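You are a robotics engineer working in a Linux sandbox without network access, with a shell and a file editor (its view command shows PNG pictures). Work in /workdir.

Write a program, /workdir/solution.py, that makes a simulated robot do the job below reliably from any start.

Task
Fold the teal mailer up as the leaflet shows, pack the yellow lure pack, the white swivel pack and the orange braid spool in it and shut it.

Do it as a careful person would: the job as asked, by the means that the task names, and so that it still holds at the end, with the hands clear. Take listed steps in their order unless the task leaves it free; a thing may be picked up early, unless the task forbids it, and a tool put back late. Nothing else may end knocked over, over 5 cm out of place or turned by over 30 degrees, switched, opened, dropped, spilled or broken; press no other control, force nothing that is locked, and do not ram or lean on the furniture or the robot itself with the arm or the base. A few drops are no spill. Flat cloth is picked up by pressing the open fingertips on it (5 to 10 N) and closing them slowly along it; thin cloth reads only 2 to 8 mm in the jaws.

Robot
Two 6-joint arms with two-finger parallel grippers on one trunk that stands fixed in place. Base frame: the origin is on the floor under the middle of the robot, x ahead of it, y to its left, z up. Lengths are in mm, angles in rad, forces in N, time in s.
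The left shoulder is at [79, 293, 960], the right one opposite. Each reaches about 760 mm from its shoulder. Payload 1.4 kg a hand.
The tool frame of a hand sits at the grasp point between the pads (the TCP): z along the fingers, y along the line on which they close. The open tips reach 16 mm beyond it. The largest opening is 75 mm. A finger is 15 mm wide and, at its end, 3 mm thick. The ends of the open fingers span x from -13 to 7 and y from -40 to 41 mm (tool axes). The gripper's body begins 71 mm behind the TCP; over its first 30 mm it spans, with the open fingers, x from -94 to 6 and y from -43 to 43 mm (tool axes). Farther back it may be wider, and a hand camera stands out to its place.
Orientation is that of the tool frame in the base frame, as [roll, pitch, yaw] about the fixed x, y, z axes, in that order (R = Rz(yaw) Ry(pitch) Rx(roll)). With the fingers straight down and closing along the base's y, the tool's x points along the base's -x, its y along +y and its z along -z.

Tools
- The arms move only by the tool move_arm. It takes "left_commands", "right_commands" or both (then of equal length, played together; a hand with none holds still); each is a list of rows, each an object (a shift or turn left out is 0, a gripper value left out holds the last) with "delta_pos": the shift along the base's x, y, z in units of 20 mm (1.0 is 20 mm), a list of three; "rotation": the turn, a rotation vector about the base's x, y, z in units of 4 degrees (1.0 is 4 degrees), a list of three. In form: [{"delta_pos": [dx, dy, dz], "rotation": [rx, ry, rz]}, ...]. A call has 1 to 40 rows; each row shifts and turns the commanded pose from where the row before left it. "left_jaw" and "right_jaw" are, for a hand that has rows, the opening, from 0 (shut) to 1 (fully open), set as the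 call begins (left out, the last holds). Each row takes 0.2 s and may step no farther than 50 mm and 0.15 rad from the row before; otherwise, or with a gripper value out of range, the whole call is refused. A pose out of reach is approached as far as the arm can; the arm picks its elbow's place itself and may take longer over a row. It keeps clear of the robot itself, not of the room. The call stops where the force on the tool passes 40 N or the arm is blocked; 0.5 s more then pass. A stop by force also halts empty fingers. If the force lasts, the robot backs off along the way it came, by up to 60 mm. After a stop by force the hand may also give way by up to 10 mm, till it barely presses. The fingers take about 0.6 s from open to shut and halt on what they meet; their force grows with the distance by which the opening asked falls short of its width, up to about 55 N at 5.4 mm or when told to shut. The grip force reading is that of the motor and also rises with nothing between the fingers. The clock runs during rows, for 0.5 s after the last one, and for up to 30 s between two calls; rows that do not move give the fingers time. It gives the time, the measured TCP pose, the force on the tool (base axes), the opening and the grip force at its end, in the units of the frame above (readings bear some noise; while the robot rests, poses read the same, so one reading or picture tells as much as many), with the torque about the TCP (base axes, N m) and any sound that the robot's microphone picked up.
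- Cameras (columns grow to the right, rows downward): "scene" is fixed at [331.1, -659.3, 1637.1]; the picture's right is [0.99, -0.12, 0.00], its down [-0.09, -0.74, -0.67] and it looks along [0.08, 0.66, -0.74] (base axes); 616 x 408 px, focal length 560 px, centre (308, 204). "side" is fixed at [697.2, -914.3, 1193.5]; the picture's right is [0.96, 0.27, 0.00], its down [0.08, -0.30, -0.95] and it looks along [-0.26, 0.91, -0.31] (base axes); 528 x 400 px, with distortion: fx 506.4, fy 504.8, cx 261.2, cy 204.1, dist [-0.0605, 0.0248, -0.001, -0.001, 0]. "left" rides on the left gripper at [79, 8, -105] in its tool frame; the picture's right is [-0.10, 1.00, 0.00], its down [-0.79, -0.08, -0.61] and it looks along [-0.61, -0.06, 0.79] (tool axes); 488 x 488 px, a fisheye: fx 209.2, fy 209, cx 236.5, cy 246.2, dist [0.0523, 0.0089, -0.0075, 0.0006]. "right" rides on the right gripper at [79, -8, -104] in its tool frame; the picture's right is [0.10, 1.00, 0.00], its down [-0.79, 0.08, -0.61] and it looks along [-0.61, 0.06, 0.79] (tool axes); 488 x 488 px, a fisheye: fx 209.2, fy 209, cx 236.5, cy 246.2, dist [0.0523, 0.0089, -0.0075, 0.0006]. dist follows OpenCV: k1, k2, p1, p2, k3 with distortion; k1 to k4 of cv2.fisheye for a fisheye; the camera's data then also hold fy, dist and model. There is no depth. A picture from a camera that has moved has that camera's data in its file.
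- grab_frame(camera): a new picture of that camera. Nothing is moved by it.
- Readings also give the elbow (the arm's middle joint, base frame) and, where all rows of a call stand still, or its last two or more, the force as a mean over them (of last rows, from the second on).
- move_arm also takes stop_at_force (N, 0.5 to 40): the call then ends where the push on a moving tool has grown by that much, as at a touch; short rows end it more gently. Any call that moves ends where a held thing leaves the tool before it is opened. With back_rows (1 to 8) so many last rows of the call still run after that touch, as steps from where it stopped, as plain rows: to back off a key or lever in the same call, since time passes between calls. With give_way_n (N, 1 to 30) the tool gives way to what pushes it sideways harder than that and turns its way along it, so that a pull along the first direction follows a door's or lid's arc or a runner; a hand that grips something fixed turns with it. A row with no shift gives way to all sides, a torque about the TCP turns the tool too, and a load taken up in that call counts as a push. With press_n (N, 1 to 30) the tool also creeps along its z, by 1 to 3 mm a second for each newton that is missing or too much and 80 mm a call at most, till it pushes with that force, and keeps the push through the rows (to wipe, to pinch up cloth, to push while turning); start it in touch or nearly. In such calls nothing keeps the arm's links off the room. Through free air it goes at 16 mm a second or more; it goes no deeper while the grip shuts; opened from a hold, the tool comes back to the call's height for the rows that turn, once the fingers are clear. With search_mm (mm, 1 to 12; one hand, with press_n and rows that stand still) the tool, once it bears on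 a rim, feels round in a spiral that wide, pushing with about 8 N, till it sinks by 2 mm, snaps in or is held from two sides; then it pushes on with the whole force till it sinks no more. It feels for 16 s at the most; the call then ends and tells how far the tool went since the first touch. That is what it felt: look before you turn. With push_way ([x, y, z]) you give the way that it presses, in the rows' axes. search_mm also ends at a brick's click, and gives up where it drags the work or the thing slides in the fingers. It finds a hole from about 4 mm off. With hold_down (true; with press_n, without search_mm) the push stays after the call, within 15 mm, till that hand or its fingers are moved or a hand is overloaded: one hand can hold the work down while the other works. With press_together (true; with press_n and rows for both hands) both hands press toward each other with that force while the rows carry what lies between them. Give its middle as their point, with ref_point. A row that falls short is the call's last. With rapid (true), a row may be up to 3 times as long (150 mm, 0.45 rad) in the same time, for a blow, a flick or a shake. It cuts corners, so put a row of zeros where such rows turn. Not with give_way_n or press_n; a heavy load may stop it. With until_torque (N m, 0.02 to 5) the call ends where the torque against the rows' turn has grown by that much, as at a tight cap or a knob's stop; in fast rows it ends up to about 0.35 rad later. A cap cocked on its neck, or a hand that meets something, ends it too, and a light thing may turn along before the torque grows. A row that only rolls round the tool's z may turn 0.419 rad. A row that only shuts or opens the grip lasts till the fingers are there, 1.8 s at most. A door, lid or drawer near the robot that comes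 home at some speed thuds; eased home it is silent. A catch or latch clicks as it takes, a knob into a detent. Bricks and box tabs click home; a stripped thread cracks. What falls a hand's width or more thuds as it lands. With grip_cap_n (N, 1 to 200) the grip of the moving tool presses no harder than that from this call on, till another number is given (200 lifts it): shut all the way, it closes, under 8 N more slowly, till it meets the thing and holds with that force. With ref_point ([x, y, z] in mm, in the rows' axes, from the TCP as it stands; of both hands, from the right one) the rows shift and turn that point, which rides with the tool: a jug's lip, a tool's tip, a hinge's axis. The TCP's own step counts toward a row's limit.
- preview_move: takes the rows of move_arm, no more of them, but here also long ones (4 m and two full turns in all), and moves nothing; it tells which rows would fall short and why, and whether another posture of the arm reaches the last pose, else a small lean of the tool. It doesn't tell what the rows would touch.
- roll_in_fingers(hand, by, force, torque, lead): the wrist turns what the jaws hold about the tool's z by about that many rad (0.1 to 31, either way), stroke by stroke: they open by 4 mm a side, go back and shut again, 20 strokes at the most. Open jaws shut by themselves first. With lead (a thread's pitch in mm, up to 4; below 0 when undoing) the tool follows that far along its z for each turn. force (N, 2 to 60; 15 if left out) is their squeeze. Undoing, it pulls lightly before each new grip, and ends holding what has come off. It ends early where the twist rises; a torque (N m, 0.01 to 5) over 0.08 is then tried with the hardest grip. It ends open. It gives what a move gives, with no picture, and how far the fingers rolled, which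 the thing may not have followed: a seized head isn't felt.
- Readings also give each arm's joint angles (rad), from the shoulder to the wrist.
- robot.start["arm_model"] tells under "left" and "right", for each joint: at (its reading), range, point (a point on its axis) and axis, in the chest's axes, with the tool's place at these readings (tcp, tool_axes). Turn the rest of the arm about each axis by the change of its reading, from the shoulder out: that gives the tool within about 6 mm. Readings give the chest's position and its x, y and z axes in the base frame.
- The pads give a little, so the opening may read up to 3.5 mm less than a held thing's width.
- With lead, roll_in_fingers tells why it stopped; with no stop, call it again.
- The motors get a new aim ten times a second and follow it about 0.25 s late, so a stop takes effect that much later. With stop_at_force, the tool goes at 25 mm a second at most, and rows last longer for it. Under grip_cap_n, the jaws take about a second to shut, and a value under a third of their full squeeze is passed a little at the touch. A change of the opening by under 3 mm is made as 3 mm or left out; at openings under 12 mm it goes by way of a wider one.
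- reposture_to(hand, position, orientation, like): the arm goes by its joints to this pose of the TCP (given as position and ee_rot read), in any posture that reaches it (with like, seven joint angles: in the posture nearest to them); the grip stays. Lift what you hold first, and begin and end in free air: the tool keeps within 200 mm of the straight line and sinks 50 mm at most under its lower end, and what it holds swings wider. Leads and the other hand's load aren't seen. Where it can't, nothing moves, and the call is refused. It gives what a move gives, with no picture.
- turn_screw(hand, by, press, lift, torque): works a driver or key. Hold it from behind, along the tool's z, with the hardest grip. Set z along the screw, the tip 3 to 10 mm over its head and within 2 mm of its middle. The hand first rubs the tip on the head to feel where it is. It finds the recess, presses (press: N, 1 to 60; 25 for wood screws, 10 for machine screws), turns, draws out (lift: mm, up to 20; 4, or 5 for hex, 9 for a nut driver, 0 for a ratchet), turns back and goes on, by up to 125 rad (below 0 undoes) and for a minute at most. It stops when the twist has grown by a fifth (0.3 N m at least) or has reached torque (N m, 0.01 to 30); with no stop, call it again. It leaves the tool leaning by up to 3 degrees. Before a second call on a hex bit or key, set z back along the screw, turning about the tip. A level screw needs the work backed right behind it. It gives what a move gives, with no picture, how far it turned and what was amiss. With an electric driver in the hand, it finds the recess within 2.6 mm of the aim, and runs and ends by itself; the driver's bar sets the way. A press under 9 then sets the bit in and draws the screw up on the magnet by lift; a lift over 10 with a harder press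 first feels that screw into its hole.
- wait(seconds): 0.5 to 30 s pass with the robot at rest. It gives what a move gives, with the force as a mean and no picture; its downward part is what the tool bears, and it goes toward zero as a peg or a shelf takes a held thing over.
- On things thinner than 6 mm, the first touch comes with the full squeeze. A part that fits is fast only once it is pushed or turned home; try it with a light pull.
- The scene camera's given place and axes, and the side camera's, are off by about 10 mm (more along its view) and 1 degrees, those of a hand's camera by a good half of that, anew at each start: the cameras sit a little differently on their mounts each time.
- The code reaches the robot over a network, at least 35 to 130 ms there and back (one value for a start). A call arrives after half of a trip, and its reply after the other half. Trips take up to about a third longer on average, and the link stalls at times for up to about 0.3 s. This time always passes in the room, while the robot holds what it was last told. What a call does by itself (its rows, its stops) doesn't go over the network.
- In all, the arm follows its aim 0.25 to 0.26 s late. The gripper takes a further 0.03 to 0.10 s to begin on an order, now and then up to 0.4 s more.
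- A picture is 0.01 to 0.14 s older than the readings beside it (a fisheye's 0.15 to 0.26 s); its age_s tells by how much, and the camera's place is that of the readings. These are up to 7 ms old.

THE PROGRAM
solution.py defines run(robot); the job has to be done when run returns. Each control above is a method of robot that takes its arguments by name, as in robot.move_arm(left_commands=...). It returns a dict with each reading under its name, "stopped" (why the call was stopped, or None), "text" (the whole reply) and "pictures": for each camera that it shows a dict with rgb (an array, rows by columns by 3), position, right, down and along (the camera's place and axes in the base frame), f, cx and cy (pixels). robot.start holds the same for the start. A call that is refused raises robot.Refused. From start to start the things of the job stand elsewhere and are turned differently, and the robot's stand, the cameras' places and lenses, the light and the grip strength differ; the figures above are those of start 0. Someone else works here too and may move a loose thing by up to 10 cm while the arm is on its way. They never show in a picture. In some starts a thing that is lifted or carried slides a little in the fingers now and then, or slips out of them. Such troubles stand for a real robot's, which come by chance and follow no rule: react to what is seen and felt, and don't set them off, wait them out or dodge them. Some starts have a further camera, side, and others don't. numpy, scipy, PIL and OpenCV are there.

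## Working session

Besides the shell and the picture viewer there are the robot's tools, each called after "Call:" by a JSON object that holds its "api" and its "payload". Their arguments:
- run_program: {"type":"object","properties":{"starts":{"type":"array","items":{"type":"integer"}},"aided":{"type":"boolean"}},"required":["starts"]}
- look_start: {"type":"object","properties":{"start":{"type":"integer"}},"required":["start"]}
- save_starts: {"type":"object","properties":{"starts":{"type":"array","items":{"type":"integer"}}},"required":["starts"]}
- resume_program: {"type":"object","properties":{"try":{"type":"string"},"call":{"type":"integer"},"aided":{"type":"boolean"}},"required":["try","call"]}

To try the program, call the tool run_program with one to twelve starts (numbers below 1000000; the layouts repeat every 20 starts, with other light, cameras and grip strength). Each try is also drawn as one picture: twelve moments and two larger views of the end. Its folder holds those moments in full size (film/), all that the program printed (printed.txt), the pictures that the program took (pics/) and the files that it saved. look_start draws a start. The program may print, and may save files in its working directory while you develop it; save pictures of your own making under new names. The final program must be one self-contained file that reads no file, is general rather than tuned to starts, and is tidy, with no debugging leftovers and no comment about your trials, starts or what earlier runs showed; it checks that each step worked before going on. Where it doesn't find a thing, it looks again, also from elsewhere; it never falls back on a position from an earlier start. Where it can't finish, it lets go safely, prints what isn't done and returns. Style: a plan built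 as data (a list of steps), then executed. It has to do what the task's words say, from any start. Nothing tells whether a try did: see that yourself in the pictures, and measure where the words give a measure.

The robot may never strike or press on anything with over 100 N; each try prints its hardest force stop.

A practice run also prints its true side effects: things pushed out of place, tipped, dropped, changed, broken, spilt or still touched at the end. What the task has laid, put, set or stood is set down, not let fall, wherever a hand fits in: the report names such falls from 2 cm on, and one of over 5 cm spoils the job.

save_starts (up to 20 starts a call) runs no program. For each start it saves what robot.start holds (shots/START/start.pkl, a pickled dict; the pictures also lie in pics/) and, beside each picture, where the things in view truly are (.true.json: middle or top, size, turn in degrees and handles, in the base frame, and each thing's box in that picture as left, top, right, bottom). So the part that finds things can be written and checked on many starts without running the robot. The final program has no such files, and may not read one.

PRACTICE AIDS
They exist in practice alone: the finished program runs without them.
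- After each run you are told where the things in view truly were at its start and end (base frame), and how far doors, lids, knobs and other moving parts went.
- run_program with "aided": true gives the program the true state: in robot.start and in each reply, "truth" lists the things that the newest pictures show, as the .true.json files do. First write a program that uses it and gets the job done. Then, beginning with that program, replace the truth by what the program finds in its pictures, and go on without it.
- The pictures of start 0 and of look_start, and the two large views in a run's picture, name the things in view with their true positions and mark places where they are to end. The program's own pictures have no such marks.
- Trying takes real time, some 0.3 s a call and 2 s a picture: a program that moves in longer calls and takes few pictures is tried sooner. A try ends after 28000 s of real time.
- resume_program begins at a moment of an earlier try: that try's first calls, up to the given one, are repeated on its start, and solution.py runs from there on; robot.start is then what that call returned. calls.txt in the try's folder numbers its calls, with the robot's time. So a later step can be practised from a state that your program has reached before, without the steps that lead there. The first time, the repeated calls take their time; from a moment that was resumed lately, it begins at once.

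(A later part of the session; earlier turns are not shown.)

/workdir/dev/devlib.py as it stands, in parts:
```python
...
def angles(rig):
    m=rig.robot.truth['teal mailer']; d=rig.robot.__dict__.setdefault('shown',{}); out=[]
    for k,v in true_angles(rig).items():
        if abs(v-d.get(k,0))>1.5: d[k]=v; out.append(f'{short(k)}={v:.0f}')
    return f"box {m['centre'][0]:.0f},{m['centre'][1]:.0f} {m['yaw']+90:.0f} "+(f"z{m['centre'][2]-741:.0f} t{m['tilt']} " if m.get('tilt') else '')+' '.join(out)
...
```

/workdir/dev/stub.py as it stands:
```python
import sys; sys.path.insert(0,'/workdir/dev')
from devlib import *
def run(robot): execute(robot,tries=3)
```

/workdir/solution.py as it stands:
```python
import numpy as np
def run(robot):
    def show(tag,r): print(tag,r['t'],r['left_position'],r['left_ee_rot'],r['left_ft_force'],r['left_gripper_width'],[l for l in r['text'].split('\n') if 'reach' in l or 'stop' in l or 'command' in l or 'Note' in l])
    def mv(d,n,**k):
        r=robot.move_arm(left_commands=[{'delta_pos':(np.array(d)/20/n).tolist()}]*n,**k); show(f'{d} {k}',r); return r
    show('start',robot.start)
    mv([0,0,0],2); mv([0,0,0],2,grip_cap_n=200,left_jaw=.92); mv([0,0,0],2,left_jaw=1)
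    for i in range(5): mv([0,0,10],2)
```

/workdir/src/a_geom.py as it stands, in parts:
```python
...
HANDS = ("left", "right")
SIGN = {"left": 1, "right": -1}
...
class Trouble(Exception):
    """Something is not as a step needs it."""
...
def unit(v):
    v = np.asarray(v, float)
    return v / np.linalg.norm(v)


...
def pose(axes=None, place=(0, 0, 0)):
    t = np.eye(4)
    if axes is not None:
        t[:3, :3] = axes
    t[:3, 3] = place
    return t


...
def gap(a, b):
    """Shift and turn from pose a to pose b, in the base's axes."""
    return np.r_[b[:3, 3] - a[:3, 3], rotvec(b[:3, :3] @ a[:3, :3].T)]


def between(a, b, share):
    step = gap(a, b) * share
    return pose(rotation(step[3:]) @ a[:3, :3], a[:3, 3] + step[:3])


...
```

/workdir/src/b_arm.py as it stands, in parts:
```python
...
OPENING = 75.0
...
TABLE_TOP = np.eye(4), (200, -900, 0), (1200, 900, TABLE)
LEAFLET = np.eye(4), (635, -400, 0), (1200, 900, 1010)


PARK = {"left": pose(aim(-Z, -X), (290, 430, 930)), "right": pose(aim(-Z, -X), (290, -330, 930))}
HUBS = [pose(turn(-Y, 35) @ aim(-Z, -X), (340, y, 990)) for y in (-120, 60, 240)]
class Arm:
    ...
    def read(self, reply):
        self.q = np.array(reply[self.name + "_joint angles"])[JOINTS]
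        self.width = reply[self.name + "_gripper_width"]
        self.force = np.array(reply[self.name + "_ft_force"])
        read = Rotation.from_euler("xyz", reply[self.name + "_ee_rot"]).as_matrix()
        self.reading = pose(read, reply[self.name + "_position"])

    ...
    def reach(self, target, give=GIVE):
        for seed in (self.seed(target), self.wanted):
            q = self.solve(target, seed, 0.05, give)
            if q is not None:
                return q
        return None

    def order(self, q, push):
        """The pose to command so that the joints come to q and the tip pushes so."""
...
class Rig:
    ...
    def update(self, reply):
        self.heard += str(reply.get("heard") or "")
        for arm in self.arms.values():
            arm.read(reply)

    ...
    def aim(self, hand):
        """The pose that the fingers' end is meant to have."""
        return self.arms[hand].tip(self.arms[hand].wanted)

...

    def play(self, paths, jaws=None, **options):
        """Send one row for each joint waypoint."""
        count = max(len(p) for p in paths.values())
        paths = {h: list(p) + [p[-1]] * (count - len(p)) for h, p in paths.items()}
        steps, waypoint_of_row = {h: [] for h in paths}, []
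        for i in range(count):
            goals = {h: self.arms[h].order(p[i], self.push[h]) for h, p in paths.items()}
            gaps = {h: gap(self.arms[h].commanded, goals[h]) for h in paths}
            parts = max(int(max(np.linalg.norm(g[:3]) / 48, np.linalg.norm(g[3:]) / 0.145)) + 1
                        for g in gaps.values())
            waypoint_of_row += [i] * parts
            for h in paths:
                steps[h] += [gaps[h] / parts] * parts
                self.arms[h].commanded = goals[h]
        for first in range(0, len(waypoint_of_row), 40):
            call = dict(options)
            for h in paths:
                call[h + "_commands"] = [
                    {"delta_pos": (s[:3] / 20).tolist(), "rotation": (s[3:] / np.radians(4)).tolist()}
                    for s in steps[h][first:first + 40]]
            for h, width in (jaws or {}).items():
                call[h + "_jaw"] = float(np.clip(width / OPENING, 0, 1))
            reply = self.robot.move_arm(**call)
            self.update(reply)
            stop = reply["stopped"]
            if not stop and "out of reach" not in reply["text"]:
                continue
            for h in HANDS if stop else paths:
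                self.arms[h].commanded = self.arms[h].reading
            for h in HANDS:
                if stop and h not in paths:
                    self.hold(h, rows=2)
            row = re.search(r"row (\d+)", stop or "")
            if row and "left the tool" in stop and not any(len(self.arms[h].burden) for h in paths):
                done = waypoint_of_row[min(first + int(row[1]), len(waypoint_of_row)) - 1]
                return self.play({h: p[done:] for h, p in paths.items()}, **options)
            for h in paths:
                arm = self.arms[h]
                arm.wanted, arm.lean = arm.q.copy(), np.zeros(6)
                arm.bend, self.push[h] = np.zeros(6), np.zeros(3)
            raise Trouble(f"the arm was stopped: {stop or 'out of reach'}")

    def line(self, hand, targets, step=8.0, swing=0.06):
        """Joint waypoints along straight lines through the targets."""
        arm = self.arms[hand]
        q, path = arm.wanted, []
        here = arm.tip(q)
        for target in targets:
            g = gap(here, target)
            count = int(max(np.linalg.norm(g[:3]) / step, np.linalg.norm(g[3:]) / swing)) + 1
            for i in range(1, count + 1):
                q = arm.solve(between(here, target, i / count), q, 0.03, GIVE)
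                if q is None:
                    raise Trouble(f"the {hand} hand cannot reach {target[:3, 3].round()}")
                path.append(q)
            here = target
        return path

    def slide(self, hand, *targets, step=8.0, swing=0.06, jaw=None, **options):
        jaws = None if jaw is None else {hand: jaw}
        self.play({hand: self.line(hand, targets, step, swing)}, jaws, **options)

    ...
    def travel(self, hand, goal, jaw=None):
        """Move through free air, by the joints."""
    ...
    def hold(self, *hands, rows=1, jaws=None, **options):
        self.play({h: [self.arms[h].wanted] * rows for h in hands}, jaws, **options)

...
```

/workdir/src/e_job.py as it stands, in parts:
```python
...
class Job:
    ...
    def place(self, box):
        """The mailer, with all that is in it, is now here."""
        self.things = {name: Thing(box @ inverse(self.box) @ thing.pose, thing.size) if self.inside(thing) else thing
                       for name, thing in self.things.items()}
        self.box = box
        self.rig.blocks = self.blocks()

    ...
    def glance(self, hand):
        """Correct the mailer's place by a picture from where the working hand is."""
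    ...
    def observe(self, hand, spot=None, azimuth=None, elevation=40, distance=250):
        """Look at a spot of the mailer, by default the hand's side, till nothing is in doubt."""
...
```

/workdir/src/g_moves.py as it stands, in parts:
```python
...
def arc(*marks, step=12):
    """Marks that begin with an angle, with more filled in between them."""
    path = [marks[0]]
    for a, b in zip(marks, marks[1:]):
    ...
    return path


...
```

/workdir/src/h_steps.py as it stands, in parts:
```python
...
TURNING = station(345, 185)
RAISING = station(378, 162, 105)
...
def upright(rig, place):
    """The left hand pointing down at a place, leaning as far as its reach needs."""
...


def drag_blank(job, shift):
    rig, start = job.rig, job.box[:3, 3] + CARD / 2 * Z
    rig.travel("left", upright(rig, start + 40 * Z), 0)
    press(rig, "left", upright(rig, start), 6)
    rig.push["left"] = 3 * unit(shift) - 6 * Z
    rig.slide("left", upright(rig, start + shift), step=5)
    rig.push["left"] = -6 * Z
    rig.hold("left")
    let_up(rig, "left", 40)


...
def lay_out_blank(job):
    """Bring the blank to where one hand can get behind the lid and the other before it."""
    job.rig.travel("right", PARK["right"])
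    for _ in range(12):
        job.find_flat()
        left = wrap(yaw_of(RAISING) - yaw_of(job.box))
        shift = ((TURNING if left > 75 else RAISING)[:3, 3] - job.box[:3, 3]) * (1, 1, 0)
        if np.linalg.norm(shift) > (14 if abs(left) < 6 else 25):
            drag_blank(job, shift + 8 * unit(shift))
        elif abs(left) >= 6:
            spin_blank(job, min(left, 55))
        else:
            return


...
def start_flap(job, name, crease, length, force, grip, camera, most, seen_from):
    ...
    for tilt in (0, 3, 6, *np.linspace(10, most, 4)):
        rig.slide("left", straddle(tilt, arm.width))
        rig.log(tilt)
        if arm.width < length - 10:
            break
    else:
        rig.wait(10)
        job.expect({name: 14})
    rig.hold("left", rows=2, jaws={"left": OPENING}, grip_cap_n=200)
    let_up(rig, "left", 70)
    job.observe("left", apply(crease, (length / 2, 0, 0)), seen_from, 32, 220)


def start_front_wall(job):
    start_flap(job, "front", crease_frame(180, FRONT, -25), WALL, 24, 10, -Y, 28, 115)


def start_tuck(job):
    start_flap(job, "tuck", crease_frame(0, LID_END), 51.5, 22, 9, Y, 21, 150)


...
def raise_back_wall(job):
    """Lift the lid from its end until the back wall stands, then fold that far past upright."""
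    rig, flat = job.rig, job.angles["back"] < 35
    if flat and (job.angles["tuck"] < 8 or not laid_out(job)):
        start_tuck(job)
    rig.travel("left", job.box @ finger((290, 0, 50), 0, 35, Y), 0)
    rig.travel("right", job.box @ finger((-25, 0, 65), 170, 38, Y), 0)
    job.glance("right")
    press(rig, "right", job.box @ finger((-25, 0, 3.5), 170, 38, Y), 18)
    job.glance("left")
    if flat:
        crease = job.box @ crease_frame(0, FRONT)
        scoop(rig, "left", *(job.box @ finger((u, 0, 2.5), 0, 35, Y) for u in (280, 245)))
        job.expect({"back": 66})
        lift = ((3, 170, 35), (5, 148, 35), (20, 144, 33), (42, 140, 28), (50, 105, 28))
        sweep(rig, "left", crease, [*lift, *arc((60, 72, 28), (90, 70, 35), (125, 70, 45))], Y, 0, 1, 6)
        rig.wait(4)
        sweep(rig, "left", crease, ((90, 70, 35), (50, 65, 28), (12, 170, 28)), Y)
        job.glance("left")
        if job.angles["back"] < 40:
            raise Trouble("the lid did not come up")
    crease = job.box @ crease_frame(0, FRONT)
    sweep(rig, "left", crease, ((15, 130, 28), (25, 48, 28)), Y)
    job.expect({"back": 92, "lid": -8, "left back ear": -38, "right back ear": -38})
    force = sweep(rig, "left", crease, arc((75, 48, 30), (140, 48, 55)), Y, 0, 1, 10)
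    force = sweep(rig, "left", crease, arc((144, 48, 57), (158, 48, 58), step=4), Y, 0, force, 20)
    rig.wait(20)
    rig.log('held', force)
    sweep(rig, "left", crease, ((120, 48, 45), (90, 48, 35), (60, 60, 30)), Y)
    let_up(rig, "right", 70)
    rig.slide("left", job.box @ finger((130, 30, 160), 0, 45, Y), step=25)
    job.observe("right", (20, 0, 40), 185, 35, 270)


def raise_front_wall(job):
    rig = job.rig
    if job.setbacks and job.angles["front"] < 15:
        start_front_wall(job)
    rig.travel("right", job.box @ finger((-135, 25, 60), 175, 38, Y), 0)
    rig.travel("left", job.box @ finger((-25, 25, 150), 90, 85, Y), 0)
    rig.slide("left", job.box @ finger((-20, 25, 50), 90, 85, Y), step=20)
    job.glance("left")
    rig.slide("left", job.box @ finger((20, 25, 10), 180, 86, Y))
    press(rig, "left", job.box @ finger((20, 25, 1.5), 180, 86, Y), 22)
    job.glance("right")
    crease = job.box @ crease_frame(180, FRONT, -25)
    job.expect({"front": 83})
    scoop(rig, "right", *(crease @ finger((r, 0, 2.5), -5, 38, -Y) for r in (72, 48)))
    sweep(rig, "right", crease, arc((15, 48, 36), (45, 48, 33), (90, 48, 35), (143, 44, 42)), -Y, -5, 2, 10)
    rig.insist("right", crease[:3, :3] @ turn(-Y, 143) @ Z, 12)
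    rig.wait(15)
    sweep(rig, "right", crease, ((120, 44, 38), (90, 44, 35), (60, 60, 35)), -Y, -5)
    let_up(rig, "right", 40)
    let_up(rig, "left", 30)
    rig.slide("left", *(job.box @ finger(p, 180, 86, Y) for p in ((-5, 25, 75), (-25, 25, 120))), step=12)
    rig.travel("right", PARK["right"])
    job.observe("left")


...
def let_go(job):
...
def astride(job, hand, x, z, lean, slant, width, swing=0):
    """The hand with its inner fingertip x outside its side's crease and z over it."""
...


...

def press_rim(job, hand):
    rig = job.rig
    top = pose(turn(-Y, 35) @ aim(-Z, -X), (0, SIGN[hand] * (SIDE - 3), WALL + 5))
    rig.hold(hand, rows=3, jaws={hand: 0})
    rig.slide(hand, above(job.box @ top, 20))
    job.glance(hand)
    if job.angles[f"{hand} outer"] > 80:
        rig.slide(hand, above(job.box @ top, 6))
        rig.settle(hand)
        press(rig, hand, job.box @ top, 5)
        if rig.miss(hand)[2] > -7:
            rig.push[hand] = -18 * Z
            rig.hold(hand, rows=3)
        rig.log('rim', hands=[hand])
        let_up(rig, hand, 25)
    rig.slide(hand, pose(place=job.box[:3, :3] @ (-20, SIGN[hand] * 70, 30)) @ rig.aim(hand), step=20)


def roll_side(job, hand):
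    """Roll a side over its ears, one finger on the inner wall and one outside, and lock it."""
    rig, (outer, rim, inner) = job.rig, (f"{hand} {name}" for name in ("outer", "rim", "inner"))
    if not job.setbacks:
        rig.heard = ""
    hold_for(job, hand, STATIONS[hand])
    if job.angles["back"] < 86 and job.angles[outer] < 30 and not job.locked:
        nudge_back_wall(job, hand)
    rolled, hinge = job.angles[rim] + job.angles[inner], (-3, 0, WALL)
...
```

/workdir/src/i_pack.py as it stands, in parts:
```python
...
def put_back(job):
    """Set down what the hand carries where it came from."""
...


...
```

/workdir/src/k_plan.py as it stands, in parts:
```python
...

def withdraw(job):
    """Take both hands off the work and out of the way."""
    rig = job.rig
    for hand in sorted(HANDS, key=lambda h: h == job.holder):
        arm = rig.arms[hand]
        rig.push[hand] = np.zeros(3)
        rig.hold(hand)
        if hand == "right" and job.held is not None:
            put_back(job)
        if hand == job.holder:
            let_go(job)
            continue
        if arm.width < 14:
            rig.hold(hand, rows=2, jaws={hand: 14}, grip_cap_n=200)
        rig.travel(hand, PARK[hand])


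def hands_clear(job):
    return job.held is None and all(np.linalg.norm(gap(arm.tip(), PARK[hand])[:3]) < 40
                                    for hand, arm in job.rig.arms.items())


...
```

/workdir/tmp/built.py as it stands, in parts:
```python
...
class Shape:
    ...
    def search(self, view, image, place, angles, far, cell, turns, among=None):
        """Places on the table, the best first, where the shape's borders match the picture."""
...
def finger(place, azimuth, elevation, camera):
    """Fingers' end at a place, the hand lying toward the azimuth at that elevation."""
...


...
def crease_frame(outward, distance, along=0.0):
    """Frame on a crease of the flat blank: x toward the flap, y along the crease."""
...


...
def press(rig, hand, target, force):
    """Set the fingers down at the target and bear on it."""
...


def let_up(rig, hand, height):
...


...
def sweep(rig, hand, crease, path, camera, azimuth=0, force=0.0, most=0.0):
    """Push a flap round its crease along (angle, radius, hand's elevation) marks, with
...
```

```bash
cd /workdir && python - <<'E'
def sub(f,a,b):
    s=open(f).read(); assert s.count(a)==1,(f,a,s.count(a)); open(f,'w').write(s.replace(a,b))
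s=open('src/b_arm.py').read()
a=s.index("    def play(self"); b=s.index("    def line(self")
new='''    def play(self, paths, jaws=None, **options):
        """Send one row for each joint waypoint."""
        count = max(len(p) for p in paths.values())
        paths = {h: list(p) + [p[-1]] * (count - len(p)) for h, p in paths.items()}
        poses, waypoint_of_row = {h: [self.arms[h].commanded] for h in paths}, []
        for i in range(count):
            goals = {h: self.arms[h].order(p[i], self.push[h]) for h, p in paths.items()}
            parts = 1 + int(max(length_in(gap(poses[h][-1], goals[h]), 48, 0.145) for h in paths))
            waypoint_of_row += [i] * parts
            for h in paths:
                poses[h] += [between(poses[h][-1], goals[h], k / parts) for k in range(1, parts + 1)]
        for first in range(0, len(waypoint_of_row), 40):
            stop, row = self.send({h: p[first:first + 41] for h, p in poses.items()}, jaws or {}, options)
            if stop is None:
                continue
            if "left the tool" in stop and not any(len(self.arms[h].burden) for h in paths):
                return self.play({h: p[waypoint_of_row[first + row - 1]:] for h, p in paths.items()}, **options)
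            for h in paths:
                arm = self.arms[h]
                arm.wanted, arm.lean = arm.q.copy(), np.zeros(6)
                arm.bend, self.push[h] = np.zeros(6), np.zeros(3)
            raise Trouble(f"the arm was stopped: {stop}")

    def send(self, poses, jaws, options):
        """One call through commanded poses; returns why it ended early, or None, and its last row."""
        call = {h + "_jaw": float(np.clip(width / OPENING, 0, 1)) for h, width in jaws.items()}
        for h, p in poses.items():
            call[h + "_commands"] = [{"delta_pos": (g[:3] / 20).tolist(), "rotation": (g[3:] / np.radians(4)).tolist()}
                                     for g in map(gap, p, p[1:])]
            self.arms[h].commanded, last = p[-1], len(p) - 1
        reply = self.robot.move_arm(**call, **options)
        self.update(reply)
        stop, short = reply["stopped"], {h: found for h, *found in SHORT_ROW.findall(reply["text"])}
        if stop:
            for h, arm in self.arms.items():
                arm.commanded = arm.reading
            for h in set(HANDS) - set(poses):
                self.hold(h, rows=2)
            row = re.search(r"row (\\d+)", stop)
            return stop, min(int(row[1]), last) if row else last
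        for row, why, *_ in short.values():
            for h, p in poses.items():
                before, after = p[int(row) - 1:int(row) + 1]
                mm, rad = np.float64(short[h][2:]) if h in short else (0, 0)
                self.arms[h].commanded = between(after, before, 1 / max(length_in(gap(before, after), mm, rad), 1))
            return why, int(row)
        return None, last

    def restate(self, hand):
        """Give the commanded pose outright, in free air: a row that fell short leaves it in doubt."""
        arm = self.arms[hand]
        self.update(self.robot.reposture_to(
            hand=hand, position=arm.commanded[:3, 3].tolist(), like=np.insert(arm.q, 2, 0).tolist(),
            orientation=Rotation.from_matrix(arm.commanded[:3, :3]).as_euler("xyz").tolist()))

'''
open('src/b_arm.py','w').write(s[:a]+new+s[b:])
sub('src/b_arm.py','''            g = gap(here, target)
            count = int(max(np.linalg.norm(g[:3]) / step, np.linalg.norm(g[3:]) / swing)) + 1
''','''            count = 1 + int(length_in(gap(here, target), step, swing))
''')
sub('src/b_arm.py','''LEAFLET = np.eye(4), (635, -400, 0), (1200, 900, 1010)


''','''LEAFLET = np.eye(4), (635, -400, 0), (1200, 900, 1010)
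SHORT_ROW = re.compile(r"(\\w+) hand out of reach.*?\\(row (\\d+): (.*?); short by ([\\d.]+) mm and ([\\d.]+) rad")
''')
sub('src/a_geom.py','''def between(a, b, share):''','''def length_in(step, mm, rad):
    """How many times a shift and turn exceeds these sizes."""
    return max(np.linalg.norm(step[:3]) / (mm + 1e-9), np.linalg.norm(step[3:]) / (rad + 1e-9))


def between(a, b, share):''')
E
grep -h "out of reach" runs/*/log.txt runs/*/printed.txt 2>/dev/null | grep -o "hand out of reach.*" | sed -E 's/[0-9.]+/N/g' | sort | uniq -c | sort -rn | head -20
```

```text
     20 hand out of reach, approached as far as the arm can: row N (row N: the arm would meet the robot's body; short by N mm and N rad)"]
      2 hand out of reach, approached as far as the arm can: row N (row N: joint N at its end (N is at the shoulder); short by N mm and N rad)']
      1 hand out of reach, approached as far as the arm can: row N (row N: the arm would meet the other arm; short by N mm and N rad)']
      1 hand out of reach, approached as far as the arm can: row N (row N: the arm would meet the other arm; short by N mm and N rad)
      1 hand out of reach, approached as far as the arm can: row N (row N: the arm can't take that pose from this posture; short by N mm and N rad)"]
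      1 hand out of reach, approached as far as the arm can: row N (row N: the arm can't take that pose from this posture; short by N mm and N rad)
```

```bash
cd /workdir && cat > dev/sub.py <<'E'
def sub(f,a,b):
    f='/workdir/src/'+f; s=open(f).read(); assert s.count(a)==1,(f,a,s.count(a)); open(f,'w').write(s.replace(a,b))
E
python - <<'E'
import sys; sys.path.insert(0,'/workdir/dev')
from sub import sub
sub('b_arm.py','''                mm, rad = np.float64(short[h][2:]) if h in short else (0, 0)
                self.arms[h].commanded = between(after, before, 1 / max(length_in(gap(before, after), mm, rad), 1))
''','''                missing = np.array(short[h][2:] if h in short else (0, 0), float)
                whole = np.linalg.norm(gap(before, after).reshape(2, 3), axis=1) + 1e-9
                self.arms[h].commanded = between(after, before, np.minimum(missing / whole, 1).repeat(3))
''')
s=open('/workdir/src/k_plan.py').read()
a=s.index('def withdraw(job)'); b=s.index('def hands_clear')
open('/workdir/src/k_plan.py','w').write(s[:a]+'''def retreat(job, hand):
    """Take a hand off the work and out of the way."""
    rig = job.rig
    rig.push[hand] = np.zeros(3)
    rig.hold(hand)
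    if hand == "right" and job.held is not None:
        put_back(job)
    if hand == job.holder:
        let_go(job)
    elif rig.arms[hand].width < 14:
        rig.hold(hand, rows=2, jaws={hand: 14}, grip_cap_n=200)
    rig.travel(hand, PARK[hand])
    rig.restate(hand)


def withdraw(job):
    """Take both hands away; the one that holds the mailer down goes last, unless it is in the way."""
    first, last = sorted(HANDS, key=lambda hand: (hand == job.holder, -job.rig.push[hand][2]))
    try:
        retreat(job, first)
    except Trouble:
        first, last = last, first
        retreat(job, first)
    retreat(job, last)


'''+s[b:])
sub('h_steps.py','''    rig, start = job.rig, job.box[:3, 3] + CARD / 2 * Z
    rig.travel("left", upright(rig, start + 40 * Z), 0)
    press(rig, "left", upright(rig, start), 6)
    rig.push["left"] = 3 * unit(shift) - 6 * Z
    rig.slide("left", upright(rig, start + shift), step=5)
    rig.push["left"] = -6 * Z
''','''    """Slide the mailer by pressing on its floor."""
    rig = job.rig

    def at(offset):
        if job.angles["back"] > 35:
            return pose(place=offset) @ job.box @ finger((-10, 0, CARD / 2), 180, 86, Y)
        return upright(rig, job.box[:3, 3] + CARD / 2 * Z + offset)

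    rig.travel("left", at(40 * Z), 0)
    press(rig, "left", at(0 * Z), 6)
    rig.push["left"] = 3 * unit(shift) - 6 * Z
    rig.slide("left", at(shift), step=5)
    job.place(pose(place=shift) @ job.box)
    rig.push["left"] = -6 * Z
''')
sub('h_steps.py','''    rig.hold("left", rows=2, jaws={"left": OPENING}, grip_cap_n=200)
    let_up(rig, "left", 70)''','''    rig.hold("left", rows=2, jaws={"left": arm.width + 10}, grip_cap_n=200)
    let_up(rig, "left", 70)''')
sub('h_steps.py','crease_frame(0, LID_END), 51.5','crease_frame(0, LID_END, -20), 51.5')
sub('h_steps.py','finger((-25, 0, 3.5), 170, 38, Y), 18)','finger((-25, 0, 3.5), 170, 38, Y), 15)')
sub('h_steps.py','''    force = sweep(rig, "left", crease, arc((144, 48, 57)''','''    rig.push["right"] = -7 * Z
    rig.hold("right")
    force = sweep(rig, "left", crease, arc((144, 48, 57)''')
sub('h_steps.py','''        start_front_wall(job)
    rig.travel("right", job.box @ finger((-135''','''        start_front_wall(job)
    shift = gap(job.box, RAISING)[:3] * (1, 1, 0)
    if np.linalg.norm(shift) > 35:
        rig.travel("right", PARK["right"])
        drag_blank(job, shift)
        job.observe("left")
    rig.travel("right", job.box @ finger((-135''')
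sub('h_steps.py','finger((20, 25, 1.5), 180, 86, Y), 22)','finger((20, 25, 1.5), 180, 86, Y), 17)')
sub('h_steps.py','''        shift = ((TURNING if left > 75 else RAISING)[:3, 3] - job.box[:3, 3]) * (1, 1, 0)''','''        shift = gap(job.box, TURNING if left > 75 else RAISING)[:3] * (1, 1, 0)''')
s=open('/workdir/src/h_steps.py').read()
a=s.index('def press_rim('); b=s.index('def roll_side(')
open('/workdir/src/h_steps.py','w').write(s[:a]+'''def press_rim(job, hand):
    """Lay the fingers across the rim and press it level."""
    rig = job.rig

    def across(height):
        return astride(job, hand, -24, WALL - 3 + height, 53, 35, 0)

    rig.hold(hand, rows=3, jaws={hand: 0})
    rig.slide(hand, across(35), step=12)
    job.glance(hand)
    if job.angles[f"{hand} outer"] > 80:
        press(rig, hand, across(0), 5)
        rig.push[hand] = -15 * Z
        rig.hold(hand, rows=3)
        rig.log('rim', hands=[hand])
        let_up(rig, hand, 30)
    rig.slide(hand, pose(place=job.box[:3, :3] @ (-20, SIGN[hand] * 70, 20)) @ rig.aim(hand), step=20)


'''+s[b:])
E
cp dev/stub.py solution.py; python -c "
import sys; sys.path.insert(0,'dev')
from devlib import *"
```

```text
(no output)
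```

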